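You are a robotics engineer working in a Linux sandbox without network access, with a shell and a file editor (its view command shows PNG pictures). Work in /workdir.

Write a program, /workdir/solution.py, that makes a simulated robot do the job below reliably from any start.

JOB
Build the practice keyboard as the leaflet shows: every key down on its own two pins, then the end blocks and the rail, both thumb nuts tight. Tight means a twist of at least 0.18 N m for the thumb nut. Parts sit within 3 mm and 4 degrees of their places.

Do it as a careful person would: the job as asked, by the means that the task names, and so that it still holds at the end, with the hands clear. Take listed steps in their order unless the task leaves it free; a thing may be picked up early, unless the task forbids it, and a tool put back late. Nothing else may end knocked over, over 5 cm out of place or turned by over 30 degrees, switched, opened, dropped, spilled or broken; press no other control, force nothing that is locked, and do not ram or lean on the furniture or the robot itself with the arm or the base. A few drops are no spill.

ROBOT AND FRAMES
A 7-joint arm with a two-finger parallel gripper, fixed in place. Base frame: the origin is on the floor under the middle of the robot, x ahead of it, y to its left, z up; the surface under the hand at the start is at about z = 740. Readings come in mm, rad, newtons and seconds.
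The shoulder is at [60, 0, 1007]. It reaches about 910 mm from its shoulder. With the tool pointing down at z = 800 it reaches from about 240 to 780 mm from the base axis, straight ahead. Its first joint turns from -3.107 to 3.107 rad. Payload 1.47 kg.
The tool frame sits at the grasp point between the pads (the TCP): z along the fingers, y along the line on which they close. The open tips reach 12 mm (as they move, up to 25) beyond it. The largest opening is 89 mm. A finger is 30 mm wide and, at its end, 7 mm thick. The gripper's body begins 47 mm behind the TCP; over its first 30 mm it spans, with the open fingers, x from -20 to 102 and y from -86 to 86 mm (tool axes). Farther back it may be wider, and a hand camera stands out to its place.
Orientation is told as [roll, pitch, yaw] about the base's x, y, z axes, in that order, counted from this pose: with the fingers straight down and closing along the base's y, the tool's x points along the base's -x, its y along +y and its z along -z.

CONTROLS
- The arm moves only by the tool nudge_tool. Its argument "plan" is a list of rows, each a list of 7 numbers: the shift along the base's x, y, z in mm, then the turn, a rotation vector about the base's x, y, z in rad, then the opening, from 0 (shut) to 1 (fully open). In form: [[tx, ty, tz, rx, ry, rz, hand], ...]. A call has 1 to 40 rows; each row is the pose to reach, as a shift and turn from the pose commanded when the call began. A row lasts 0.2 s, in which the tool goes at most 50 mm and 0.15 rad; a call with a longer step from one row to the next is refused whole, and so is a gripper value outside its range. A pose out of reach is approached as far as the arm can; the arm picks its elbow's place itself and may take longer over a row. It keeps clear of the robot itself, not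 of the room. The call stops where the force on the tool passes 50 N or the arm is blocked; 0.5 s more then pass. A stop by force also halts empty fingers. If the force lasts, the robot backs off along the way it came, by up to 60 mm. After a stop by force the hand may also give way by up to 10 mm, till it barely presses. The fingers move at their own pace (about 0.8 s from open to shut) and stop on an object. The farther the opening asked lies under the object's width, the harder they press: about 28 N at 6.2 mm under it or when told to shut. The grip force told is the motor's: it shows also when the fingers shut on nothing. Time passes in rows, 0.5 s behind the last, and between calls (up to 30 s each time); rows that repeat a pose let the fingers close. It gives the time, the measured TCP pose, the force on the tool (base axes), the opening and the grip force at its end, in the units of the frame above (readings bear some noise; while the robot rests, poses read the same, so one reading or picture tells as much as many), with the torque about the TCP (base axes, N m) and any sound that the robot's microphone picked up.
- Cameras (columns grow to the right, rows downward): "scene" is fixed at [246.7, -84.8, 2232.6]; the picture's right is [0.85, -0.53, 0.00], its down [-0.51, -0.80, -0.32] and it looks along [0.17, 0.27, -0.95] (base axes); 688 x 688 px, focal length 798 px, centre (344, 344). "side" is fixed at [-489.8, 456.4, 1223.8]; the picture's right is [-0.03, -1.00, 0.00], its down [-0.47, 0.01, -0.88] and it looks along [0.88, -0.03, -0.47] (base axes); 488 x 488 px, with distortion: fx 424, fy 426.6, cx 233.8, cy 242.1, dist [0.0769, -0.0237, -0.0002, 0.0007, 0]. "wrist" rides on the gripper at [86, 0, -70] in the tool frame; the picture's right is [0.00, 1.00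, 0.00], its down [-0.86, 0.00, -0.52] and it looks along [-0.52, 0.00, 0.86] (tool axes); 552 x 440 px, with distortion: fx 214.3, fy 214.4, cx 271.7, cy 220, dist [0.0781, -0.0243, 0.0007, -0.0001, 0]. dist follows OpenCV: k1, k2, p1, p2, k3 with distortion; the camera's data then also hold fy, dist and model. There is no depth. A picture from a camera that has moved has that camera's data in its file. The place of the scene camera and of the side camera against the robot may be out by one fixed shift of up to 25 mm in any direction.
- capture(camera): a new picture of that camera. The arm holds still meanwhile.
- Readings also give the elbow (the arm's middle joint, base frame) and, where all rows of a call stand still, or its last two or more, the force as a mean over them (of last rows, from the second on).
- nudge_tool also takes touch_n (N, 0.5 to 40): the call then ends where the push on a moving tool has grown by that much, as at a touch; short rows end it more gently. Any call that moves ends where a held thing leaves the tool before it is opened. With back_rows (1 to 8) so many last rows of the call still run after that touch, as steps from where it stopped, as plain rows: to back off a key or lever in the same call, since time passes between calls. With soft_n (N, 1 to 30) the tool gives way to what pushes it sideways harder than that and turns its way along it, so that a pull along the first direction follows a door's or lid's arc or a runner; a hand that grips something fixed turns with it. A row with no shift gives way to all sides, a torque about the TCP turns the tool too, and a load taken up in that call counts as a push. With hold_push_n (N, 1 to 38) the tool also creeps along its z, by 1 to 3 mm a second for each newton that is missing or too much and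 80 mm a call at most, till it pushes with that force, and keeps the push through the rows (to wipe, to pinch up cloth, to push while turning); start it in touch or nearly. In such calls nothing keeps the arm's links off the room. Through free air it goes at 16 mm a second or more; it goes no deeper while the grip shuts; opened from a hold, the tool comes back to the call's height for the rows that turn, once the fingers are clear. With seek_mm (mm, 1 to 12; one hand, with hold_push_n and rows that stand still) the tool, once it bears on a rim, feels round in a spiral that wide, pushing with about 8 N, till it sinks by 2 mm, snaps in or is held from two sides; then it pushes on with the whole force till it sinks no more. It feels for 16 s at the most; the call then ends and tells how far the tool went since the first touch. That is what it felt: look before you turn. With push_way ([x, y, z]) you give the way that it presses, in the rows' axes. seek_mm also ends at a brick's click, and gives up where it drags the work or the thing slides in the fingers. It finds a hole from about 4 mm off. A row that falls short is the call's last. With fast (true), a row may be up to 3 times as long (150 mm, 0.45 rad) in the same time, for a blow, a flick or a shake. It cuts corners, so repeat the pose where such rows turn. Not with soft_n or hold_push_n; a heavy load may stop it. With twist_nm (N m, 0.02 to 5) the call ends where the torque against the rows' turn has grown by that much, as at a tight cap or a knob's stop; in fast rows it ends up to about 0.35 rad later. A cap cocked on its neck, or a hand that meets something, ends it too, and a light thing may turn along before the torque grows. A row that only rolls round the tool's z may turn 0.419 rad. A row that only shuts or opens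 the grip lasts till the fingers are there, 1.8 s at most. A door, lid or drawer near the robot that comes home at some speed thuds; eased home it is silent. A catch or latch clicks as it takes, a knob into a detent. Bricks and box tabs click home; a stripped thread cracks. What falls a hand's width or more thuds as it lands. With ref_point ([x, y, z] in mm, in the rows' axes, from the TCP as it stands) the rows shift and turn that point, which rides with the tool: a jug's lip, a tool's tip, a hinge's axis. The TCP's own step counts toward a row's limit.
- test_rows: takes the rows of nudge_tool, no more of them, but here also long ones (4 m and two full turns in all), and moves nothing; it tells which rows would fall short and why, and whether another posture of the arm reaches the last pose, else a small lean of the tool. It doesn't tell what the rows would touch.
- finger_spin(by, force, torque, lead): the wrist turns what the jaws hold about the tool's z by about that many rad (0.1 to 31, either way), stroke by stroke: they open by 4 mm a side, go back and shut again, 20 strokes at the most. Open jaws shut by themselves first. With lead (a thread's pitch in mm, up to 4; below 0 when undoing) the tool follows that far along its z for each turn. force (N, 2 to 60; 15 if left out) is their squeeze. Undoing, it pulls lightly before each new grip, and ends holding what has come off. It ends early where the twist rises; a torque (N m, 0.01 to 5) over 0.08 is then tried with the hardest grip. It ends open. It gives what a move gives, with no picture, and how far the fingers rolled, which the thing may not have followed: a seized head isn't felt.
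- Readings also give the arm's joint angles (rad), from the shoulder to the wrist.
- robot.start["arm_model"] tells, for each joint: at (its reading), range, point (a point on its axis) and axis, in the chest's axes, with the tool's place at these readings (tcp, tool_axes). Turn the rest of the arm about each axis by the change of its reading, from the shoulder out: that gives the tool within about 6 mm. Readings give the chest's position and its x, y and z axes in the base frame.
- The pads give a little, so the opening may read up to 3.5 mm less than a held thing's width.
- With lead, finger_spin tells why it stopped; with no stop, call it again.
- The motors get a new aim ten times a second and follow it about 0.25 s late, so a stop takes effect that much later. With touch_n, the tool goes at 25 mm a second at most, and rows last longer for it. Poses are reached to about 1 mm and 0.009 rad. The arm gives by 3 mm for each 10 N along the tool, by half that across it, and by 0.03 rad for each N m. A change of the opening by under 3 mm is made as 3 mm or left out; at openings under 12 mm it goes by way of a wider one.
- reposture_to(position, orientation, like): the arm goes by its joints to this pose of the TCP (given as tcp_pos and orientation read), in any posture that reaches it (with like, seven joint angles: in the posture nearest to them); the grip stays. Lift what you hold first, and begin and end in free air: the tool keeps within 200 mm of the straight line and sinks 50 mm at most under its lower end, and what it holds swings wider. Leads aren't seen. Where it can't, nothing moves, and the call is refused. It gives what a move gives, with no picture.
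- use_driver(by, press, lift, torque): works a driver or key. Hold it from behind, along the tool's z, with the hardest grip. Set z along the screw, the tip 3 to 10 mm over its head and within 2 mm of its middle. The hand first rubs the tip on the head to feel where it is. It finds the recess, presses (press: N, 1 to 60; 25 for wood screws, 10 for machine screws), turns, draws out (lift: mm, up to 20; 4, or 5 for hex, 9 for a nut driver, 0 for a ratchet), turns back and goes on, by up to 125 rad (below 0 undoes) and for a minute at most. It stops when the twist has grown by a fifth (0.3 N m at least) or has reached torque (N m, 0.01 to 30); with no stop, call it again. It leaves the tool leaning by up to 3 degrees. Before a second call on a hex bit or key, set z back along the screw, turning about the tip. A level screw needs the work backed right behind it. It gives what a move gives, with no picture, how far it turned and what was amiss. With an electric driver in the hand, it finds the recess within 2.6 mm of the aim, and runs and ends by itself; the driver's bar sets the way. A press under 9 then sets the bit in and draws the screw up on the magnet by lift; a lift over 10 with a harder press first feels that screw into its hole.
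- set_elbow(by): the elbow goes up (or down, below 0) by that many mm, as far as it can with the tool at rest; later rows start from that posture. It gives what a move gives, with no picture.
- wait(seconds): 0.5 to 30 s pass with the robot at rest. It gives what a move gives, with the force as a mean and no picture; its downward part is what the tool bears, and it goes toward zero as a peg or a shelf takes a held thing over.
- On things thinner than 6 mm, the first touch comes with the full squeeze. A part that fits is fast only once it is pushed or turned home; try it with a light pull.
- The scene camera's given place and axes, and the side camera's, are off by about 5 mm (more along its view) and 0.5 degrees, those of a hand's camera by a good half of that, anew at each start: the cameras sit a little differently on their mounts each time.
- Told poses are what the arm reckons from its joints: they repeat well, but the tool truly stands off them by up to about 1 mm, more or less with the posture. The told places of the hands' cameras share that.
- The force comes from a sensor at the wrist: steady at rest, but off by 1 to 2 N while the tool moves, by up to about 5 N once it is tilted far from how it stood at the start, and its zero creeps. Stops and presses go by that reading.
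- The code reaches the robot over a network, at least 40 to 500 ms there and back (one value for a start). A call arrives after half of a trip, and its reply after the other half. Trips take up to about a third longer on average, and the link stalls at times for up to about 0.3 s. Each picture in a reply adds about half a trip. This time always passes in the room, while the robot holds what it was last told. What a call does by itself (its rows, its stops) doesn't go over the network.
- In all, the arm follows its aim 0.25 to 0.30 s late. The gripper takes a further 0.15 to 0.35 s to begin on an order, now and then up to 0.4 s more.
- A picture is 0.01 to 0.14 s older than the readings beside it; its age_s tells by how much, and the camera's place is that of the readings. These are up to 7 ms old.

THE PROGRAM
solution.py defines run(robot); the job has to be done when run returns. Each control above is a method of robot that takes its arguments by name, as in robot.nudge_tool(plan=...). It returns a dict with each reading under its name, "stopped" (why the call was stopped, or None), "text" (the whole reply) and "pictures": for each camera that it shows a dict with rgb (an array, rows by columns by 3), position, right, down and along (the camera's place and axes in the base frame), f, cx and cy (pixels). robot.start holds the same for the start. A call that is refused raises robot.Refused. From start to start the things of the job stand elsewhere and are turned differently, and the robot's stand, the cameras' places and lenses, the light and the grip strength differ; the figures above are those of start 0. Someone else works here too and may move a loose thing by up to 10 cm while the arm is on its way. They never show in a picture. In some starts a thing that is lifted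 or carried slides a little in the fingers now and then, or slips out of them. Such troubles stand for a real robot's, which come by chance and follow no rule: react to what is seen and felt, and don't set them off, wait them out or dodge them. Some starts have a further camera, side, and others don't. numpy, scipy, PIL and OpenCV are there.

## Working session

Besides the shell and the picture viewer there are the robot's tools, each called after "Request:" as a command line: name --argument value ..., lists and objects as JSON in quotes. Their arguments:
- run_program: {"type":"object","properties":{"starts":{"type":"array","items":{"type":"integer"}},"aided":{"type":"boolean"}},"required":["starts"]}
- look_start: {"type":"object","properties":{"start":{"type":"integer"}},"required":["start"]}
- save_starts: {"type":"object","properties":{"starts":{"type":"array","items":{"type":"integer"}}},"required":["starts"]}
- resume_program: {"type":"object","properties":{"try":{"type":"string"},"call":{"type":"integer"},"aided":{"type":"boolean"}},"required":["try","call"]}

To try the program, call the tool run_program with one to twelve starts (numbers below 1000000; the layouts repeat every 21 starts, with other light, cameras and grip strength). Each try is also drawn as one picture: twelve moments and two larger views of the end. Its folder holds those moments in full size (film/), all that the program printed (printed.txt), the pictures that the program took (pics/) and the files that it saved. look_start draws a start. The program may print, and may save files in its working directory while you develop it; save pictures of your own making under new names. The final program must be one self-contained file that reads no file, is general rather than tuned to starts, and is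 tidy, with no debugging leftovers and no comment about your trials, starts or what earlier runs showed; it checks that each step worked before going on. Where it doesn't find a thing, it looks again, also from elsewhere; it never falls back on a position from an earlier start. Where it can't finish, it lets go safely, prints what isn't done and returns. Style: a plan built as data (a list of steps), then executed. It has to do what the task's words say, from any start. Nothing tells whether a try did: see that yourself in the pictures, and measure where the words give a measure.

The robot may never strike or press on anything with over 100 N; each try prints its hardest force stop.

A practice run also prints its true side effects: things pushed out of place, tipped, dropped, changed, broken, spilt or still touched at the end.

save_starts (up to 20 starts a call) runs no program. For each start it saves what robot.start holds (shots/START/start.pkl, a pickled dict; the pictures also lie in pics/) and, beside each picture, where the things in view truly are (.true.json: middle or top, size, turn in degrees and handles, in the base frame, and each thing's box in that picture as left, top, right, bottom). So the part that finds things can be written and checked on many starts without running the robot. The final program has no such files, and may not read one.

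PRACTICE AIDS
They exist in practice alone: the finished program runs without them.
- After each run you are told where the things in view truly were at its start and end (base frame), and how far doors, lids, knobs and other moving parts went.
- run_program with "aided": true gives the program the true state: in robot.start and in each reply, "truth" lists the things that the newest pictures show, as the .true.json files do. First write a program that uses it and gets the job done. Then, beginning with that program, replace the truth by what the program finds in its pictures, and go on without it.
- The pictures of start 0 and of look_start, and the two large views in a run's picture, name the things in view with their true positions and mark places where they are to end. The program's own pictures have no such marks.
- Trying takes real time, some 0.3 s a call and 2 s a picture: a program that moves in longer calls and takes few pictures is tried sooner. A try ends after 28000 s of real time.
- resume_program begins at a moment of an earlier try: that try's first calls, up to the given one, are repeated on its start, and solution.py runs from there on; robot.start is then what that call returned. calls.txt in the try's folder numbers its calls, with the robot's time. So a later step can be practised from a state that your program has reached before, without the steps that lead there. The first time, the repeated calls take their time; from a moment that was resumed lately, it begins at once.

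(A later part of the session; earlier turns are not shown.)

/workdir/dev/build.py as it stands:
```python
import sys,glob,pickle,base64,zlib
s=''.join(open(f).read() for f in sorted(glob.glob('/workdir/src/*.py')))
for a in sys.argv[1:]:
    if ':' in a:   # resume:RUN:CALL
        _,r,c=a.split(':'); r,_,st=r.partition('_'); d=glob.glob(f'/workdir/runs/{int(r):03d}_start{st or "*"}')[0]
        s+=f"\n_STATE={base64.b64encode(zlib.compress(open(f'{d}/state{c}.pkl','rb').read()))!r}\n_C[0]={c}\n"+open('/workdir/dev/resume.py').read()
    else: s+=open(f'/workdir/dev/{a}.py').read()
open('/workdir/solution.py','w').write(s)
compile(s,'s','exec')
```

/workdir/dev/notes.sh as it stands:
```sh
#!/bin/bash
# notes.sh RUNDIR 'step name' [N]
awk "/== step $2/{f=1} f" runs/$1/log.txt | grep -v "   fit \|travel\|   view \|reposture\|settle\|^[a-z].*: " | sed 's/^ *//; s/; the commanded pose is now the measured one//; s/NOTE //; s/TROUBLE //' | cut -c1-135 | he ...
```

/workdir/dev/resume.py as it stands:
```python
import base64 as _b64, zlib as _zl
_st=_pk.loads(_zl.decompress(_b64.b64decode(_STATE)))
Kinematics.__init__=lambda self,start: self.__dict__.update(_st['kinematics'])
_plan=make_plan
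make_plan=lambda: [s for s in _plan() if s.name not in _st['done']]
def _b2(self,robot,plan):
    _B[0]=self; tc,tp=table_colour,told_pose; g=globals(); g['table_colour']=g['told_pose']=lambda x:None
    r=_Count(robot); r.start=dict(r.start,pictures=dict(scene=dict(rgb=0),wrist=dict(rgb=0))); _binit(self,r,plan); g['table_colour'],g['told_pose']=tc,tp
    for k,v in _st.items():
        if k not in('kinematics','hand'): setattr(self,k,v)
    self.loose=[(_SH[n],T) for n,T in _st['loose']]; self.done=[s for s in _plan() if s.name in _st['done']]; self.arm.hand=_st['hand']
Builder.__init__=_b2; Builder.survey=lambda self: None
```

View /workdir/pics/m.png

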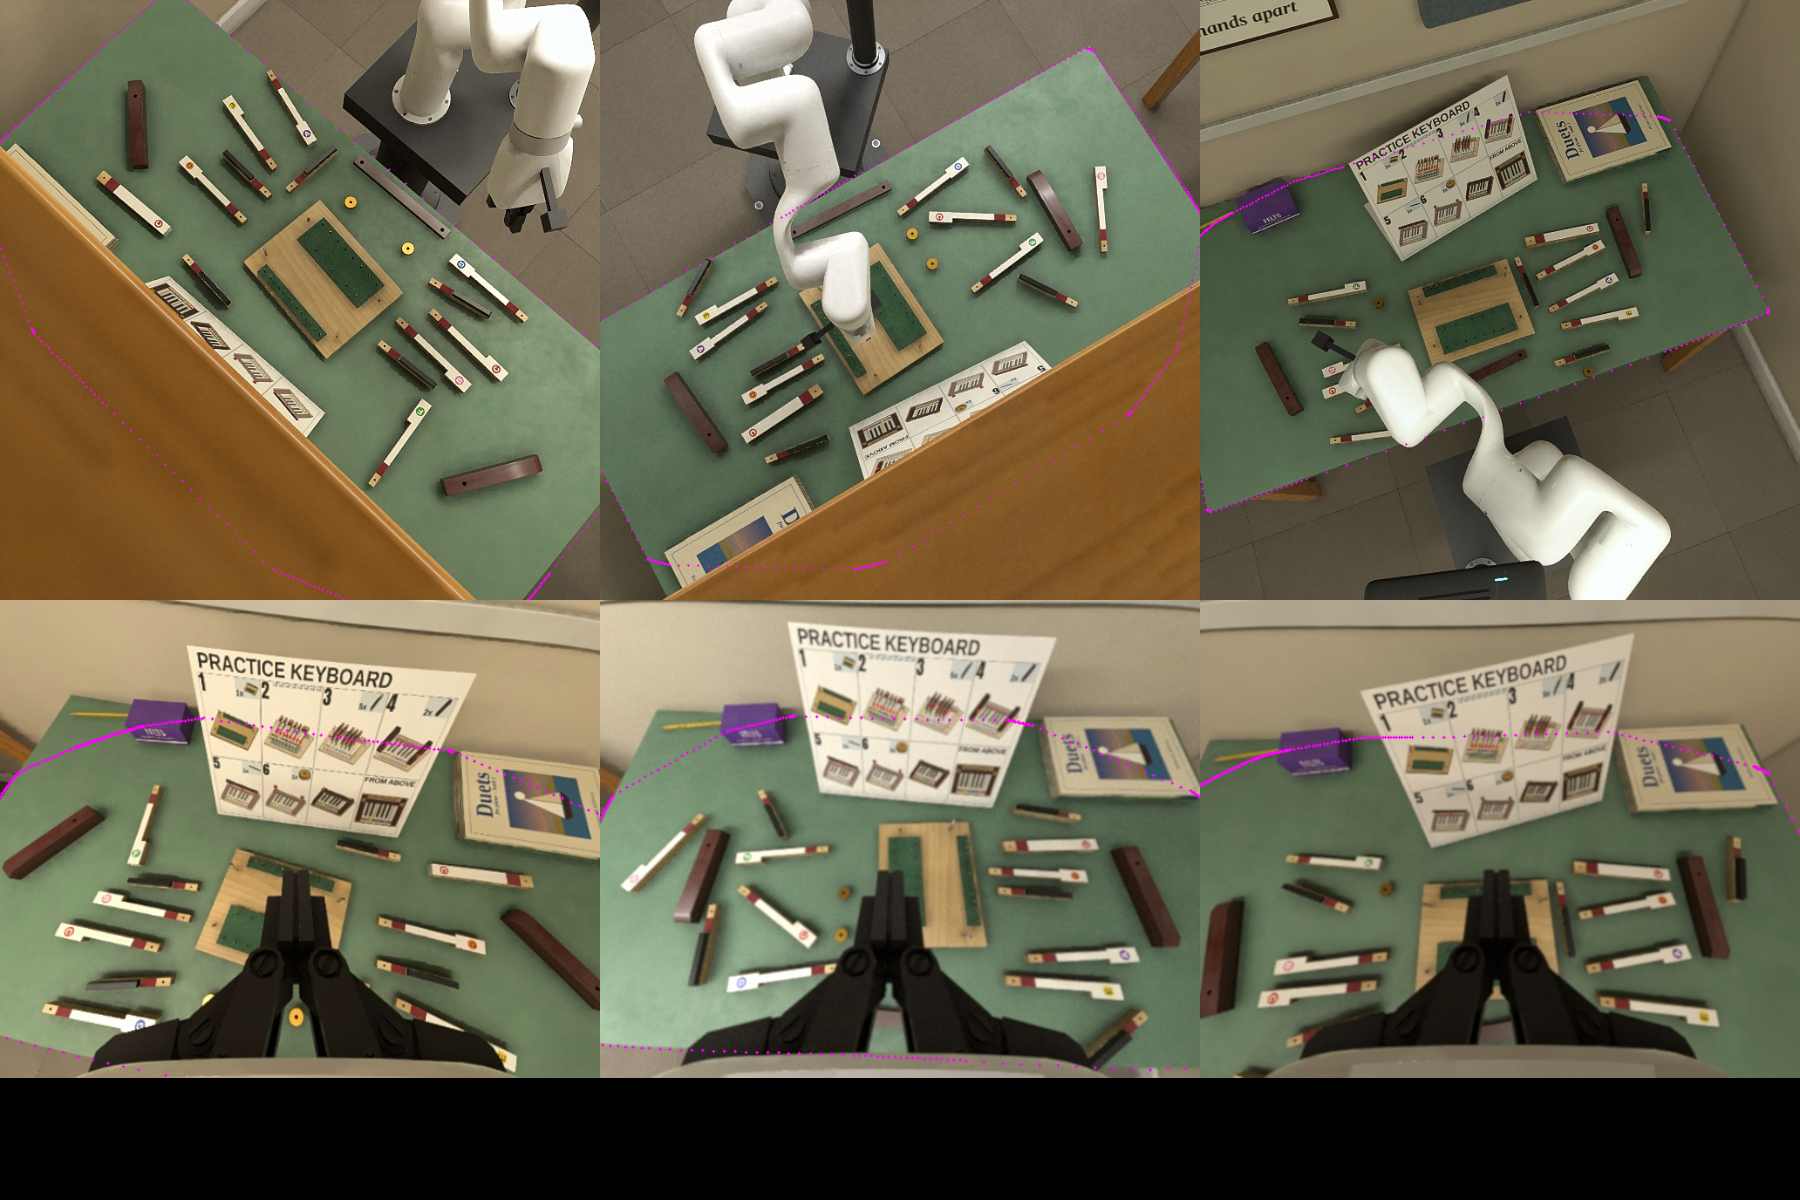

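```bash
cd /workdir; awk 'length>120' src/*.py; mkdir -p src_v33; cp src/*.py src_v33/; python3 dev/build.py debug; cat dev/debug.py | head -70
```

```text
# ---- development patches (not part of the final program)
import pickle as _pk, os as _os, sys as _sys, time as _time
_N=[0]; _LOG=open('log.txt','w'); _print=print
def _log(*a): _print(*a,file=_LOG,flush=True)
def print(*a): _print(*a); _log(*a)
_adjust=adjust
def adjust(views,shape,arrange,spread,reaches):
    T,x,share=_adjust(views,shape,arrange,spread,reaches)
    f=_sys._getframe(1)
    while f.f_code.co_name in('refine','<listcomp>','<genexpr>','<lambda>'): f=f.f_back
    who=f.f_code.co_name
    v=views[0]
    _log('      fit',getattr(v,'n',-1),who,shape.name,np.round(x,2).tolist(),round(share,2))
    v.__dict__.setdefault('fits',[]).append((who,shape.name,T,share))
    _dump(v)
    return T,x,share
def _dump(v):
    if hasattr(v,'n'):
        B=_B[0]; held=getattr(B,'held',None)
        _pk.dump(dict(pic=v.pic,camera=v.camera,tool=v.tool,green=v.green,solids=v.solids,fits=getattr(v,'fits',[]),bed=getattr(B,'bed',None),level=getattr(B,'level',None),held=held and (held.shape.name,held.sitting),opening=B.arm.opening),open(f'v{v.n:03d}.pkl','wb'))
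_init=View.__init__
def _vinit(self,picture,camera,green,tool=None):
    _init(self,picture,camera,green,tool); _N[0]+=1; self.n=_N[0]; self.green=green
    self.pic={k:v for k,v in picture.items() if k!='rgb'}; self.pic['jpg']=cv2.imencode('.jpg',picture['rgb'],[cv2.IMWRITE_JPEG_QUALITY,97,cv2.IMWRITE_JPEG_SAMPLING_FACTOR,0x111111])[1]; _dump(self)
    f=_sys._getframe(2); _log('    view',self.n,f.f_code.co_name,'t',_B[0].arm.reply['clock'],'call',_C[0])
View.__init__=_vinit
_C=[0]
class _Count:
    def __init__(s,r): s.r=r; s.start=r.start; s.Refused=r.Refused
    def __getattr__(s,n):
        def f(**k): _C[0]+=1; return getattr(s.r,n)(**k)
        return f
_B=[None]; _binit=Builder.__init__
def _b(self,robot,plan): _B[0]=self; _binit(self,_Count(robot),plan)
Builder.__init__=_b
_note=Arm.note
def _n(self,r):
    _note(self,r)
    std=('clock','tcp_pos','orientation','ft_','gripper_w','finger_f','joint','elbow','chest','mean force','stopped','stops so far')
    extra=[l for l in r['text'].split('\n') if not l.startswith(std)]
    if r['stopped'] or extra: _log('      !',r['clock'],'call',_C[0],[n for n in [_sys._getframe(k).f_code.co_name for k in (2,3,4)] if n[0]!='_'][:2],(r['stopped'] or '').replace('the force on the tool changed by as much as was asked','touch').split('; the commanded')[0],extra,np.round(r['tcp_pos'],1),r['ft_force'],r['gripper_width'])
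Arm.note=_n
_ti=Trouble.__init__
def _t(self,*a): _ti(self,*a); _log('      TROUBLE',a,_B[0].arm.reply['clock'] if _B[0] else '','call',_C[0])
Trouble.__init__=_t
_settle=Arm.settle
def _s(self,target,spots,within):
    c=_C[0]; _settle(self,target,spots,within); _log('      settle',_C[0]-c,np.round((apply(self.tool,spots)-apply(target,spots))[:,:2],2).tolist())
Arm.settle=_s
_SH={s.name:s for s in [*WHITE_KEYS.values(),BLACK_KEY,END_BLOCK,RAIL,THUMB_NUT]}
_co=Builder.carry_out
_LAST=[None]
def _c(self,step):
    if _LAST[0] is step: return _co(self,step)
    _LAST[0]=step
    _log('== step',step.name,'call',_C[0],'t',self.arm.reply['clock'],'real',round(_time.time()-_T0))
    st={k:getattr(self,k) for k in('green','scene_camera','mount','level','bed','leaflet','table','free','ever_free','kinematics')}
    st['kinematics']=st['kinematics'].__dict__; st['loose']=[(s.name,T) for s,T in self.loose]; st['done']=[d.name for d in self.done]; st['hand']=self.arm.hand
    _pk.dump(st,open(f'state{_C[0]}.pkl','wb'))
    return _co(self,step)
Builder.carry_out=_c; _T0=_time.time()
_tr=Builder.travel
def _t2(self,target):
    c=_C[0]; _tr(self,target); q=self.kinematics.solve(self.arm.aim,self.arm.joints[6])
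    _log('      travel',_C[0]-c,np.round(self.kinematics.polar(target),2).tolist(),'dq',None if q is None else np.round(self.arm.joints-q,1).tolist())
Builder.travel=_t2
_rp=Arm.reposture
def _r2(self,j):
```

Request:
run_program --starts '[225,236,259,200,201,202,203,204,205]'

```text
start 225: the program ran to its end; ended at 1497 s after 587 calls; force stops 0; side effects: none; picture: runs/033_start225/film.png
truly, at the start (base frame, mm): key bed middle [295.0, 422.0, 776.0], turned -53.0 degrees; red dot piano key middle [64.0, 564.0, 750.0], turned -134.0 degrees; orange dot piano key middle [606.0, 36.0, 750.0], turned -42.0 degrees; yellow dot piano key middle [400.0, 153.0, 750.0], turned 45.0 degrees; green dot piano key middle [146.0, 681.0, 750.0], turned -142.0 degrees; blue dot piano key middle [22.0, 439.0, 750.0], turned -138.0 degrees; purple dot piano key middle [448.0, 203.0, 750.0], turned 63.0 degrees; pink dot piano key middle [107.0, 640.0, 750.0], turned -139.0 degrees; wide red dot piano key middle [577.0, 337.0, 750.0], turned 45.0 degrees; black piano key middle [30.0, 515.0, 755.0], turned -147.0 degrees; black piano key middle [282.0, 822.0, 755.0], turned -33.0 degrees; black piano key middle [424.0, 43.0, 755.0], turned -141.0 degrees; black piano key middle [478.0, 281.0, 755.0], turned 51.0 degrees; black piano key middle [640.0, 364.0, 755.0], turned 50.0 degrees; end block middle [-73.0, 743.0, 755.0], turned -79.0 degrees; end block middle [607.0, 163.0, 755.0], turned -43.0 degrees
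truly, at the end (base frame, mm): key bed middle [294.0, 422.0, 776.0], turned -53.0 degrees; red dot piano key middle [245.0, 488.0, 772.0], turned -53.0 degrees; orange dot piano key middle [259.0, 469.0, 772.0], turned -53.0 degrees; yellow dot piano key middle [274.0, 451.0, 772.0], turned -53.0 degrees; green dot piano key middle [288.0, 432.0, 772.0], turned -53.0 degrees; blue dot piano key middle [301.0, 413.0, 772.0], turned -53.0 degrees; purple dot piano key middle [316.0, 394.0, 772.0], turned -53.0 degrees; pink dot piano key middle [330.0, 376.0, 772.0], turned -53.0 degrees; wide red dot piano key middle [344.0, 357.0, 772.0], turned -53.0 degrees; black piano key middle [289.0, 474.0, 777.0], turned -53.0 degrees; black piano key middle [329.0, 420.0, 777.0], turned -53.0 degrees; black piano key middle [345.0, 398.0, 777.0], turned -53.0 degrees; black piano key middle [271.0, 496.0, 777.0], turned -53.0 degrees; black piano key middle [313.0, 440.0, 777.0], turned -53.0 degrees; end block middle [360.0, 334.0, 770.0], turned -53.0 degrees; end block middle [228.0, 511.0, 770.0], turned -53.0 degrees

start 236: the program ran to its end; ended at 1420 s after 576 calls; force stops 0; side effects: none; picture: runs/033_start236/film.png
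truly, at the start (base frame, mm): key bed middle [500.0, 115.0, 776.0], turned -97.0 degrees; red dot piano key middle [404.0, 415.0, 750.0], turned 177.0 degrees; orange dot piano key middle [518.0, -178.0, 750.0], turned -3.0 degrees; yellow dot piano key middle [371.0, -209.0, 750.0], turned -13.0 degrees; green dot piano key middle [642.0, 440.0, 750.0], turned -84.0 degrees; blue dot piano key middle [292.0, 376.0, 750.0], turned 0.0 degrees; purple dot piano key middle [273.0, -189.0, 750.0], turned 163.0 degrees; pink dot piano key middle [470.0, 376.0, 750.0], turned 178.0 degrees; wide red dot piano key middle [651.0, -281.0, 750.0], turned -177.0 degrees; black piano key middle [345.0, 345.0, 755.0], turned -169.0 degrees; black piano key middle [517.0, 355.0, 755.0], turned -176.0 degrees; black piano key middle [345.0, -59.0, 755.0], turned -95.0 degrees; black piano key middle [664.0, -53.0, 755.0], turned 176.0 degrees; black piano key middle [445.0, -152.0, 755.0], turned -3.0 degrees; end block middle [567.0, 610.0, 755.0], turned -123.0 degrees; end block middle [522.0, -399.0, 755.0], turned 138.0 degrees
truly, at the end (base frame, mm): key bed middle [500.0, 114.0, 776.0], turned -97.0 degrees; red dot piano key middle [511.0, 196.0, 772.0], turned -97.0 degrees; orange dot piano key middle [507.0, 172.0, 772.0], turned -97.0 degrees; yellow dot piano key middle [505.0, 149.0, 772.0], turned -97.0 degrees; green dot piano key middle [502.0, 126.0, 772.0], turned -97.0 degrees; blue dot piano key middle [498.0, 103.0, 772.0], turned -98.0 degrees; purple dot piano key middle [495.0, 79.0, 772.0], turned -98.0 degrees; pink dot piano key middle [493.0, 56.0, 772.0], turned -97.0 degrees; wide red dot piano key middle [489.0, 33.0, 772.0], turned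 -98.0 degrees; black piano key middle [520.0, 61.0, 777.0], turned -97.0 degrees; black piano key middle [527.0, 114.0, 777.0], turned -97.0 degrees; black piano key middle [535.0, 183.0, 777.0], turned -97.0 degrees; black piano key middle [532.0, 155.0, 777.0], turned -97.0 degrees; black piano key middle [523.0, 87.0, 777.0], turned -97.0 degrees; end block middle [513.0, 223.0, 770.0], turned -97.0 degrees; end block middle [485.0, 5.0, 770.0], turned -97.0 degrees

start 259: the program ran to its end; ended at 1343 s after 559 calls; force stops 0; side effects: none; picture: runs/033_start259/film.png
truly, at the start (base frame, mm): key bed middle [460.0, 56.0, 776.0], turned -87.0 degrees; red dot piano key middle [395.0, 332.0, 750.0], turned 178.0 degrees; orange dot piano key middle [495.0, -223.0, 750.0], turned -1.0 degrees; yellow dot piano key middle [333.0, -233.0, 750.0], turned 1.0 degrees; green dot piano key middle [679.0, 326.0, 750.0], turned -103.0 degrees; blue dot piano key middle [279.0, 392.0, 750.0], turned -177.0 degrees; purple dot piano key middle [399.0, -197.0, 750.0], turned 6.0 degrees; pink dot piano key middle [473.0, 304.0, 750.0], turned 163.0 degrees; wide red dot piano key middle [561.0, -372.0, 750.0], turned -97.0 degrees; black piano key middle [354.0, 279.0, 755.0], turned 175.0 degrees; black piano key middle [630.0, 204.0, 755.0], turned -177.0 degrees; black piano key middle [261.0, -233.0, 755.0], turned 0.0 degrees; black piano key middle [627.0, -118.0, 755.0], turned -29.0 degrees; black piano key middle [451.0, -201.0, 755.0], turned -5.0 degrees; end block middle [478.0, 530.0, 755.0], turned -129.0 degrees; end block middle [602.0, -470.0, 755.0], turned 116.0 degrees
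truly, at the end (base frame, mm): key bed middle [459.0, 56.0, 776.0], turned -87.0 degrees; red dot piano key middle [455.0, 138.0, 772.0], turned -87.0 degrees; orange dot piano key middle [456.0, 115.0, 772.0], turned -87.0 degrees; yellow dot piano key middle [458.0, 91.0, 772.0], turned -87.0 degrees; green dot piano key middle [458.0, 68.0, 772.0], turned -87.0 degrees; blue dot piano key middle [460.0, 44.0, 772.0], turned -87.0 degrees; purple dot piano key middle [460.0, 21.0, 772.0], turned -88.0 degrees; pink dot piano key middle [462.0, -3.0, 772.0], turned -87.0 degrees; wide red dot piano key middle [463.0, -27.0, 772.0], turned -87.0 degrees; black piano key middle [485.0, 60.0, 777.0], turned -87.0 degrees; black piano key middle [482.0, 130.0, 777.0], turned -87.0 degrees; black piano key middle [488.0, 7.0, 777.0], turned -88.0 degrees; black piano key middle [483.0, 102.0, 777.0], turned -87.0 degrees; black piano key middle [486.0, 33.0, 777.0], turned -87.0 degrees; end block middle [454.0, 166.0, 770.0], turned -87.0 degrees; end block middle [464.0, -55.0, 770.0], turned -87.0 degrees

start 200: the program ran to its end; ended at 1409 s after 559 calls; force stops 0; side effects: none; picture: runs/033_start200/film.png
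truly, at the start (base frame, mm): key bed middle [503.0, -38.0, 776.0], turned 9.0 degrees; red dot piano key middle [402.0, 219.0, 750.0], turned 180.0 degrees; orange dot piano key middle [668.0, -454.0, 750.0], turned -13.0 degrees; yellow dot piano key middle [335.0, -368.0, 750.0], turned -5.0 degrees; green dot piano key middle [595.0, 310.0, 750.0], turned 83.0 degrees; blue dot piano key middle [322.0, 240.0, 750.0], turned 25.0 degrees; purple dot piano key middle [389.0, -304.0, 750.0], turned 2.0 degrees; pink dot piano key middle [454.0, 251.0, 750.0], turned -175.0 degrees; wide red dot piano key middle [592.0, -336.0, 750.0], turned -2.0 degrees; black piano key middle [616.0, 161.0, 755.0], turned 145.0 degrees; black piano key middle [530.0, 171.0, 755.0], turned 165.0 degrees; black piano key middle [268.0, -325.0, 755.0], turned -3.0 degrees; black piano key middle [535.0, -303.0, 755.0], turned 6.0 degrees; black piano key middle [469.0, -337.0, 755.0], turned -25.0 degrees; end block middle [406.0, 482.0, 755.0], turned -4.0 degrees; end block middle [482.0, -556.0, 755.0], turned 39.0 degrees
truly, at the end (base frame, mm): key bed middle [502.0, -39.0, 776.0], turned 9.0 degrees; red dot piano key middle [422.0, -52.0, 772.0], turned 9.0 degrees; orange dot piano key middle [445.0, -48.0, 772.0], turned 9.0 degrees; yellow dot piano key middle [468.0, -45.0, 772.0], turned 9.0 degrees; green dot piano key middle [491.0, -41.0, 772.0], turned 9.0 degrees; blue dot piano key middle [514.0, -37.0, 772.0], turned 9.0 degrees; purple dot piano key middle [537.0, -33.0, 772.0], turned 9.0 degrees; pink dot piano key middle [561.0, -30.0, 772.0], turned 9.0 degrees; wide red dot piano key middle [584.0, -26.0, 772.0], turned 9.0 degrees; black piano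 key middle [454.0, -20.0, 777.0], turned 9.0 degrees; black piano key middle [426.0, -25.0, 777.0], turned 9.0 degrees; black piano key middle [548.0, -5.0, 777.0], turned 9.0 degrees; black piano key middle [495.0, -14.0, 777.0], turned 9.0 degrees; black piano key middle [521.0, -9.0, 777.0], turned 9.0 degrees; end block middle [612.0, -22.0, 770.0], turned 9.0 degrees; end block middle [394.0, -57.0, 770.0], turned 10.0 degrees

start 201: the program ran to its end; ended at 1529 s after 626 calls; force stops 0; side effects: none; picture: runs/033_start201/film.png
truly, at the start (base frame, mm): key bed middle [472.0, 337.0, 776.0], turned -132.0 degrees; red dot piano key middle [205.0, 496.0, 750.0], turned 12.0 degrees; orange dot piano key middle [643.0, 192.0, 750.0], turned 44.0 degrees; yellow dot piano key middle [506.0, 47.0, 750.0], turned 45.0 degrees; green dot piano key middle [281.0, 589.0, 750.0], turned -128.0 degrees; blue dot piano key middle [158.0, 393.0, 750.0], turned -127.0 degrees; purple dot piano key middle [573.0, 50.0, 750.0], turned 51.0 degrees; pink dot piano key middle [111.0, 768.0, 750.0], turned -73.0 degrees; wide red dot piano key middle [715.0, 210.0, 750.0], turned 48.0 degrees; black piano key middle [83.0, 540.0, 755.0], turned -39.0 degrees; black piano key middle [318.0, 691.0, 755.0], turned -12.0 degrees; black piano key middle [505.0, -48.0, 755.0], turned -102.0 degrees; black piano key middle [778.0, 259.0, 755.0], turned -144.0 degrees; black piano key middle [606.0, 172.0, 755.0], turned 43.0 degrees; end block middle [141.0, 665.0, 755.0], turned -47.0 degrees; end block middle [760.0, 31.0, 755.0], turned -39.0 degrees
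truly, at the end (base frame, mm): key bed middle [471.0, 337.0, 776.0], turned -132.0 degrees; red dot piano key middle [527.0, 398.0, 772.0], turned -132.0 degrees; orange dot piano key middle [511.0, 381.0, 772.0], turned -132.0 degrees; yellow dot piano key middle [496.0, 363.0, 772.0], turned -132.0 degrees; green dot piano key middle [480.0, 346.0, 772.0], turned -132.0 degrees; blue dot piano key middle [464.0, 328.0, 772.0], turned -132.0 degrees; purple dot piano key middle [448.0, 311.0, 772.0], turned -132.0 degrees; pink dot piano key middle [432.0, 294.0, 772.0], turned -132.0 degrees; wide red dot piano key middle [416.0, 276.0, 772.0], turned -132.0 degrees; black piano key middle [457.0, 283.0, 777.0], turned -132.0 degrees; black piano key middle [475.0, 302.0, 777.0], turned -132.0 degrees; black piano key middle [493.0, 322.0, 777.0], turned -132.0 degrees; black piano key middle [521.0, 353.0, 777.0], turned -132.0 degrees; black piano key middle [540.0, 373.0, 777.0], turned -132.0 degrees; end block middle [398.0, 256.0, 770.0], turned -132.0 degrees; end block middle [545.0, 420.0, 770.0], turned -132.0 degrees

start 202: the program ran to its end; ended at 1463 s after 691 calls; force stops 0; side effects: none; picture: runs/033_start202/film.png
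truly, at the start (base frame, mm): key bed middle [537.0, -43.0, 776.0], turned 86.0 degrees; red dot piano key middle [435.0, 220.0, 750.0], turned -177.0 degrees; orange dot piano key middle [602.0, -326.0, 750.0], turned -166.0 degrees; yellow dot piano key middle [338.0, -314.0, 750.0], turned -4.0 degrees; green dot piano key middle [578.0, 235.0, 750.0], turned -9.0 degrees; blue dot piano key middle [265.0, 215.0, 750.0], turned 179.0 degrees; purple dot piano key middle [397.0, -318.0, 750.0], turned -2.0 degrees; pink dot piano key middle [334.0, 338.0, 750.0], turned 2.0 degrees; wide red dot piano key middle [801.0, -305.0, 750.0], turned 69.0 degrees; black piano key middle [615.0, 491.0, 755.0], turned 19.0 degrees; black piano key middle [495.0, 232.0, 755.0], turned 163.0 degrees; black piano key middle [283.0, -341.0, 755.0], turned 3.0 degrees; black piano key middle [526.0, -483.0, 755.0], turned -62.0 degrees; black piano key middle [501.0, -299.0, 755.0], turned 33.0 degrees; end block middle [542.0, 366.0, 755.0], turned -90.0 degrees; end block middle [609.0, -564.0, 755.0], turned -88.0 degrees
truly, at the end (base frame, mm): key bed middle [537.0, -42.0, 776.0], turned 85.0 degrees; red dot piano key middle [530.0, -124.0, 772.0], turned 85.0 degrees; orange dot piano key middle [532.0, -101.0, 772.0], turned 85.0 degrees; yellow dot piano key middle [534.0, -77.0, 772.0], turned 85.0 degrees; green dot piano key middle [535.0, -54.0, 772.0], turned 85.0 degrees; blue dot piano key middle [538.0, -31.0, 772.0], turned 85.0 degrees; purple dot piano key middle [540.0, -7.0, 772.0], turned 85.0 degrees; pink dot piano key middle [542.0, 16.0, 772.0], turned 85.0 degrees; wide red dot piano key middle [543.0, 40.0, 772.0], turned 85.0 degrees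; black piano key middle [515.0, 10.0, 777.0], turned 85.0 degrees; black piano key middle [507.0, -85.0, 777.0], turned 85.0 degrees; black piano key middle [511.0, -44.0, 777.0], turned 85.0 degrees; black piano key middle [513.0, -17.0, 777.0], turned 85.0 degrees; black piano key middle [505.0, -113.0, 777.0], turned 85.0 degrees; end block middle [529.0, -152.0, 770.0], turned 85.0 degrees; end block middle [546.0, 67.0, 770.0], turned 85.0 degrees

start 203: the program ran to its end; ended at 1800 s after 699 calls; force stops 0; side effects: none; picture: runs/033_start203/film.png
truly, at the start (base frame, mm): key bed middle [475.0, -200.0, 776.0], turned -90.0 degrees; red dot piano key middle [400.0, 108.0, 750.0], turned 179.0 degrees; orange dot piano key middle [504.0, -452.0, 750.0], turned -1.0 degrees; yellow dot piano key middle [652.0, -460.0, 750.0], turned -177.0 degrees; green dot piano key middle [690.0, 195.0, 750.0], turned -91.0 degrees; blue dot piano key middle [277.0, 97.0, 750.0], turned 174.0 degrees; purple dot piano key middle [408.0, -502.0, 750.0], turned -2.0 degrees; pink dot piano key middle [457.0, 161.0, 750.0], turned -173.0 degrees; wide red dot piano key middle [588.0, -469.0, 750.0], turned 5.0 degrees; black piano key middle [344.0, 111.0, 755.0], turned -16.0 degrees; black piano key middle [549.0, 58.0, 755.0], turned 175.0 degrees; black piano key middle [459.0, -614.0, 755.0], turned -179.0 degrees; black piano key middle [466.0, -423.0, 755.0], turned -3.0 degrees; black piano key middle [308.0, -531.0, 755.0], turned 42.0 degrees; end block middle [419.0, 360.0, 755.0], turned 44.0 degrees; end block middle [576.0, -680.0, 755.0], turned 69.0 degrees
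truly, at the end (base frame, mm): key bed middle [474.0, -200.0, 776.0], turned -90.0 degrees; red dot piano key middle [474.0, -118.0, 772.0], turned -90.0 degrees; orange dot piano key middle [475.0, -141.0, 772.0], turned -90.0 degrees; yellow dot piano key middle [475.0, -165.0, 772.0], turned -90.0 degrees; green dot piano key middle [474.0, -188.0, 772.0], turned -90.0 degrees; blue dot piano key middle [474.0, -212.0, 772.0], turned -90.0 degrees; purple dot piano key middle [474.0, -235.0, 772.0], turned -90.0 degrees; pink dot piano key middle [475.0, -259.0, 772.0], turned -90.0 degrees; wide red dot piano key middle [475.0, -282.0, 772.0], turned -90.0 degrees; black piano key middle [501.0, -197.0, 777.0], turned -90.0 degrees; black piano key middle [501.0, -156.0, 777.0], turned -90.0 degrees; black piano key middle [500.0, -250.0, 777.0], turned -90.0 degrees; black piano key middle [501.0, -127.0, 777.0], turned -90.0 degrees; black piano key middle [501.0, -224.0, 777.0], turned -90.0 degrees; end block middle [474.0, -311.0, 770.0], turned -90.0 degrees; end block middle [475.0, -90.0, 770.0], turned -90.0 degrees

start 204: the program ran to its end; ended at 1255 s after 569 calls; force stops 0; side effects: none; picture: runs/033_start204/film.png
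truly, at the start (base frame, mm): key bed middle [295.0, 422.0, 776.0], turned -53.0 degrees; red dot piano key middle [64.0, 564.0, 750.0], turned -134.0 degrees; orange dot piano key middle [606.0, 36.0, 750.0], turned -42.0 degrees; yellow dot piano key middle [400.0, 153.0, 750.0], turned 45.0 degrees; green dot piano key middle [146.0, 681.0, 750.0], turned -142.0 degrees; blue dot piano key middle [22.0, 439.0, 750.0], turned -138.0 degrees; purple dot piano key middle [448.0, 203.0, 750.0], turned 63.0 degrees; pink dot piano key middle [107.0, 640.0, 750.0], turned -139.0 degrees; wide red dot piano key middle [577.0, 337.0, 750.0], turned 45.0 degrees; black piano key middle [30.0, 515.0, 755.0], turned -147.0 degrees; black piano key middle [282.0, 822.0, 755.0], turned -33.0 degrees; black piano key middle [424.0, 43.0, 755.0], turned -141.0 degrees; black piano key middle [478.0, 281.0, 755.0], turned 51.0 degrees; black piano key middle [640.0, 364.0, 755.0], turned 50.0 degrees; end block middle [-73.0, 743.0, 755.0], turned -79.0 degrees; end block middle [607.0, 163.0, 755.0], turned -43.0 degrees
truly, at the end (base frame, mm): key bed middle [295.0, 422.0, 776.0], turned -53.0 degrees; red dot piano key middle [246.0, 488.0, 772.0], turned -53.0 degrees; orange dot piano key middle [260.0, 469.0, 772.0], turned -53.0 degrees; yellow dot piano key middle [274.0, 451.0, 772.0], turned -53.0 degrees; green dot piano key middle [288.0, 432.0, 772.0], turned -53.0 degrees; blue dot piano key middle [302.0, 413.0, 772.0], turned -53.0 degrees; purple dot piano key middle [316.0, 394.0, 772.0], turned -53.0 degrees; pink dot piano key middle [330.0, 376.0, 772.0], turned -53.0 degrees; wide red dot piano key middle [345.0, 356.0, 772.0], turned -53.0 degrees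; black piano key middle [289.0, 474.0, 777.0], turned -53.0 degrees; black piano key middle [330.0, 419.0, 777.0], turned -53.0 degrees; black piano key middle [346.0, 398.0, 777.0], turned -53.0 degrees; black piano key middle [272.0, 496.0, 777.0], turned -53.0 degrees; black piano key middle [314.0, 441.0, 777.0], turned -53.0 degrees; end block middle [361.0, 335.0, 770.0], turned -53.0 degrees; end block middle [229.0, 510.0, 770.0], turned -53.0 degrees

start 205: the program ran to its end; ended at 2010 s after 757 calls; force stops 0; side effects: none; picture: runs/033_start205/film.png
truly, at the start (base frame, mm): key bed middle [496.0, 19.0, 776.0], turned -92.0 degrees; red dot piano key middle [409.0, 281.0, 750.0], turned 177.0 degrees; orange dot piano key middle [240.0, -169.0, 750.0], turned 6.0 degrees; yellow dot piano key middle [361.0, -290.0, 750.0], turned -12.0 degrees; green dot piano key middle [596.0, 269.0, 750.0], turned -176.0 degrees; blue dot piano key middle [284.0, 306.0, 750.0], turned -12.0 degrees; purple dot piano key middle [487.0, -282.0, 750.0], turned -6.0 degrees; pink dot piano key middle [470.0, 265.0, 750.0], turned -174.0 degrees; wide red dot piano key middle [437.0, -479.0, 750.0], turned 117.0 degrees; black piano key middle [354.0, 229.0, 755.0], turned 178.0 degrees; black piano key middle [534.0, 263.0, 755.0], turned -167.0 degrees; black piano key middle [298.0, -296.0, 755.0], turned -5.0 degrees; black piano key middle [567.0, -244.0, 755.0], turned -26.0 degrees; black piano key middle [423.0, -231.0, 755.0], turned -2.0 degrees; end block middle [538.0, 455.0, 755.0], turned 121.0 degrees; end block middle [609.0, -421.0, 755.0], turned -28.0 degrees
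truly, at the end (base frame, mm): key bed middle [496.0, 18.0, 776.0], turned -93.0 degrees; red dot piano key middle [501.0, 100.0, 772.0], turned -93.0 degrees; orange dot piano key middle [499.0, 77.0, 772.0], turned -93.0 degrees; yellow dot piano key middle [498.0, 53.0, 772.0], turned -93.0 degrees; green dot piano key middle [497.0, 30.0, 772.0], turned -93.0 degrees; blue dot piano key middle [496.0, 7.0, 772.0], turned -93.0 degrees; purple dot piano key middle [494.0, -17.0, 772.0], turned -93.0 degrees; pink dot piano key middle [493.0, -40.0, 772.0], turned -93.0 degrees; wide red dot piano key middle [491.0, -64.0, 772.0], turned -93.0 degrees; black piano key middle [525.0, 62.0, 777.0], turned -93.0 degrees; black piano key middle [526.0, 90.0, 777.0], turned -93.0 degrees; black piano key middle [520.0, -33.0, 777.0], turned -93.0 degrees; black piano key middle [522.0, -7.0, 777.0], turned -93.0 degrees; black piano key middle [522.0, 21.0, 777.0], turned -93.0 degrees; end block middle [501.0, 129.0, 770.0], turned -93.0 degrees; end block middle [490.0, -92.0, 770.0], turned -93.0 degrees
```

```bash
cd /workdir; python3 dev/short.py 33 | cut -c1-330 | head -70; for d in runs/033_*; do echo $d; cat $d/printed.txt | cut -c1-160; done
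```

```text
033_start200 | The keyboard is built. | seats 18 0.99 0.56 -0.9 -0.1 | retries 1 | nuts 18 16 3.1T 3.4T 19 15 3.1T 3.4T
033_start201 | The keyboard is built. | seats 18 1.28 0.63 -0.8 0.1 | retries 0 | nuts 18 15 3.8T 0.0T 18 15 3.8T 0.0T
     G sharp@366: DROP, f108=1.59
     rail@515: DROP, f144=2.29
033_start202 | The keyboard is built. | seats 18 1.51 0.59 -0.7 0.4 | retries 13 | nuts 18 15 3.8T 0.0T 18 15 3.8T 0.0T
     survey: stock18
     right end block@474: k5
033_start203 | The keyboard is built. | seats 18 0.75 0.65 -0.8 0.1 | retries 11 | nuts 19 15 6.7T 0.0T 19 15 2.5T 0.0T
     F@130: it is no longer where it was seen
     A sharp@394: k5, it has turned in the fingers, f128=1.43
033_start204 | The keyboard is built. | seats 18 1.75 0.52 -0.6 0.3 | retries 0 | nuts 18 15 3.8T 0.0T 18 15 3.8T 0.0T
     A@156: it is no longer where it was seen
033_start205 | The keyboard is built. | seats 18 1.48 0.62 -0.7 0.5 | retries 0 | nuts 19 15 3.1T 0.0T 19 15 3.1T 0.0T
     C@26: DROP, f15=1.96, the grip is 0 mm wide instead of 13, f22=2.15, f26=2.23, f32=2.17, it does not come up freely, f36=2.13, f43=2.29, it does not come up freely, f47=2.31, f54=2.13, f64=2.43
     D@258: it is no longer where it was seen
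     left thumb nut@659: DROP, f188=1.41, f192=2.21
033_start225 | The keyboard is built. | seats 18 0.93 0.65 -0.8 0.3 | retries 1 | nuts 18 15 3.8T 3.3T 18 15 4.2T 0.0T
033_start236 | The keyboard is built. | seats 18 1.08 0.71 -0.8 0.3 | retries 0 | nuts 19 15 3.1T 4.9T 19 15 2.4T 0.0T
     F@107: it is no longer where it was seen
033_start259 | The keyboard is built. | seats 18 0.95 0.56 -0.7 0.5 | retries 0 | nuts 18 15 3.8T 4.1T 18 16 3.1T 0.0T
     survey: stock19
runs/033_start200
runs/033_start201
runs/033_start202
runs/033_start203
runs/033_start204
runs/033_start205
runs/033_start225
runs/033_start236
runs/033_start259
```

```bash
cd /workdir; ls -la runs/033_start205/printed.txt runs/028_start33/printed.txt runs/026_start21/printed.txt runs/021_*/printed.txt runs/016_*/printed.txt; grep -n "print" dev/debug.py; tail -5 runs/033_start205/log.txt; dev/notes.sh 033_start205 'key C' 70 | cut -c1-220
```

```text
-rw-r--r-- 1 agent agent 0 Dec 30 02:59 runs/016_start18/printed.txt
-rw-r--r-- 1 agent agent 0 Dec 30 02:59 runs/016_start3/printed.txt
-rw-r--r-- 1 agent agent 0 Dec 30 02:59 runs/016_start7/printed.txt
-rw-r--r-- 1 agent agent 0 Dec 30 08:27 runs/021_start1/printed.txt
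-rw-r--r-- 1 agent agent 0 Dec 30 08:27 runs/021_start13/printed.txt
-rw-r--r-- 1 agent agent 0 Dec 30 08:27 runs/021_start6/printed.txt
-rw-r--r-- 1 agent agent 0 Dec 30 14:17 runs/026_start21/printed.txt
-rw-r--r-- 1 agent agent 0 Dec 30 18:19 runs/028_start33/printed.txt
-rw-r--r-- 1 agent agent 0 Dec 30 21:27 runs/033_start205/printed.txt
5:_N=[0]; _LOG=open('log.txt','w'); _print=print
6:def _log(*a): _print(*a,file=_LOG,flush=True)
7:def print(*a): _print(*a); _log(*a)
86:def print(*a): _log(*a)
      fit 209 seen_in_place thumb nut [-0.07, 0.49, -0.2, 0.01, -0.0, 0.0] 0.98
      travel 1 [-0.19, 496.88, 881.88, 0.13, -0.0, 0.0] dq [0.4, 0.0, -0.4, 0.0, 0.1, 0.0, -0.1]
      ! 2005.5 call 754 ['feel_to', 'touch'] stopped in row 13: touch [] [548.6 -94.8 836.2] [-0.3, 0.6, 1.3] 0.0
   seat right thumb nut 0.5 0.98 -0.7
The keyboard is built.
== step key C call 26 t 57.8 real 51
! 87.9 call 39 ['move', 'take'] stopped in row 5: the held thing left the tool [] [413.2 280.1 875.5] [-0.1, -0.2, -0.1] 0.0
('a move was stopped: stopped in row 5: the held thing left the tool',) 87.9 call 39
found 15 C 1.96 [423.0, 281.0, 7.0] up [1.0, -0.0, -0.03] yaw -94 s 13
take for rest [4] [0.55, 433.5, 771.32, -0.96, -0.0, 0.79] 20.0
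! 160.0 call 66 ['feel_to', 'put_down'] stopped in row 20: touch [] [367.9 480.8 890.3] [0.0, 0.1, 0.1] 20.2
take for rest [0] [1.06, 570.34, 889.57, -2.43, -0.0, -0.79] 12.8
('the grip is 0 mm wide instead of 13',) 178.5 call 72
found 22 C 2.15 [329.0, 614.0, 10.0] up [0.99, -0.0, -0.14] yaw 110 s 15
found 26 C 2.23 [329.0, 615.0, 9.0] up [0.99, 0.0, -0.15] yaw 110 s 12
take for rest [3] [1.17, 667.96, 768.53, -0.75, -0.0, 0.0] 20.0
! 276.9 call 102 ['feel_to', 'put_down'] stopped in row 20: touch [] [365.1 495.7 768.4] [-0.2, 0.1, 0.1] 20.2
found 32 C 2.17 [357.0, 487.0, 7.0] up [1.0, -0.0, 0.01] yaw -10 s 15
take for rest [4] [0.94, 601.5, 771.32, -2.02, -0.0, 0.79] 20.0
! 324.7 call 117 ['feel_to', 'take'] stopped in row 7: the held thing left the tool [] [412.8 487.2 801.6] [-0.4, 0.0, -0.3] 0.0
('it does not come up freely',) 324.7 call 117
found 36 C 2.13 [360.0, 483.0, 7.0] up [1.0, -0.0, 0.01] yaw -7 s 15
take for rest [3] [1.01, 579.65, 768.53, 1.14, -0.0, 0.0] 20.0
! 391.2 call 141 ['feel_to', 'put_down'] stopped in row 19: touch [] [407.8 301.3 770. ] [-0.2, 0.4, 0.7] 20.2
found 43 C 2.29 [419.0, 295.0, 8.0] up [0.99, -0.0, -0.11] yaw 90 s 16
take for rest [4] [0.79, 494.13, 771.32, 2.36, -0.0, 0.79] 20.0
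! 439.1 call 156 ['feel_to', 'take'] stopped in row 7: the held thing left the tool [] [409.  350.4 797.8] [-0.1, 0.3, 0.1] 0.0
('it does not come up freely',) 439.1 call 156
found 47 C 2.31 [420.0, 298.0, 8.0] up [0.99, -0.0, -0.11] yaw 90 s 13
take for rest [3] [0.71, 462.53, 768.53, -0.86, -0.0, 0.0] 20.0
! 508.8 call 180 ['feel_to', 'put_down'] stopped in row 21: touch [] [340.8 524.  768.5] [-0.1, 0.2, 0.6] 20.2
found 54 C 2.13 [351.0, 528.0, 8.0] up [1.0, 0.0, -0.04] yaw 140 s 17
take for rest [4] [1.16, 606.78, 771.32, 1.86, -0.0, 0.79] 20.0
! 575.6 call 204 ['feel_to', 'put_down'] stopped in row 20: touch [] [327.1 472.7 889.2] [-0.3, 0.1, 0.5] 20.2
take for rest [0] [1.06, 510.31, 889.57, 2.28, -0.0, -0.79] 12.8
! 613.5 call 220 ['feel_to', 'put_down'] stopped in row 21: touch [] [446.7 493.5 770.4] [-0.1, 0.6, 1.2] 13.0
found 64 C 2.43 [488.0, 529.0, 1.0] up [0.03, -0.0, 1.0] yaw -140 s 14
SLID [-0.1, 0.1, -2.9] [0.024, 0.0, -0.001] opening 13.0 view 72
reached 23.1 k 0 of 28.5
! 705.1 call 257 ['feel_to', 'touch'] stopped in row 13: touch [] [500.6 105.3 806.4] [-1.8, 0.1, 3.8] 0.0
seat key C 0.43 1.0 0.5
== step key D call 258 t 706.8 real 699
('it is no longer where it was seen',) 716.2 call 263
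reached 22.6 k 0 of 28.5
! 766.7 call 291 ['feel_to', 'touch'] stopped in row 13: touch [] [499.9  77.3 806.4] [-3.7, 0.1, 8.1] 0.0
seat key D 0.42 0.98 0.3
== step key E call 292 t 768.3 real 758
reached 23.9 k 0 of 28.5
! 813.3 call 316 ['feel_to', 'touch'] stopped in row 13: touch [] [498.2  48.7 806.5] [-0.3, 0.6, 0.3] 0.0
seat key E 0.71 0.97 0.4
== step key F call 317 t 815.0 real 803
reached 31.0 k 0 of 30.8
! 858.9 call 341 ['feel_to', 'touch'] stopped in row 13: touch [] [498.1  35.5 806.3] [-0.4, 0.6, 0.3] 0.0
seat key F 0.31 0.93 0.1
== step key G call 342 t 860.5 real 842
reached 23.0 k 0 of 28.5
! 907.0 call 367 ['feel_to', 'touch'] stopped in row 13: touch [] [496.7   8.4 806.5] [-0.6, 0.7, 0.8] 0.0
seat key G 0.55 0.97 0.4
== step key A call 368 t 908.7 real 882
reached 22.3 k 0 of 28.5
! 958.4 call 395 ['feel_to', 'touch'] stopped in row 13: touch [] [496.2 -18.3 806.3] [-0.7, 0.4, 1.2] 0.0
seat key A 0.43 0.99 -0.1
== step key B call 396 t 960.1 real 933
reached 23.1 k 0 of 28.5
! 1005.3 call 420 ['feel_to', 'touch'] stopped in row 13: touch [] [494.4 -44.8 806.3] [-0.4, 0.8, 0.4] 0.0
seat key B 0.43 0.99 0.0
== step key high C call 421 t 1006.9 real 978
reached 30.1 k 0 of 30.3
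! 1054.5 call 445 ['feel_to', 'touch'] stopped in row 13: touch [] [493.6 -62.8 806.3] [-0.5, 0.8, 0.4] 0.0
seat key high C 0.42 1.0 0.1
== step key C sharp call 446 t 1057.1 real 1020
reached 27.7 k 0 of 28.5
! 1101.8 call 470 ['feel_to', 'touch'] stopped in row 13: touch [] [526.5  90.9 817.3] [-0.8, 0.7, 1.1] 0.0
seat key C sharp 0.18 0.81 -0.3
== step key D sharp call 471 t 1103.5 real 1063
```

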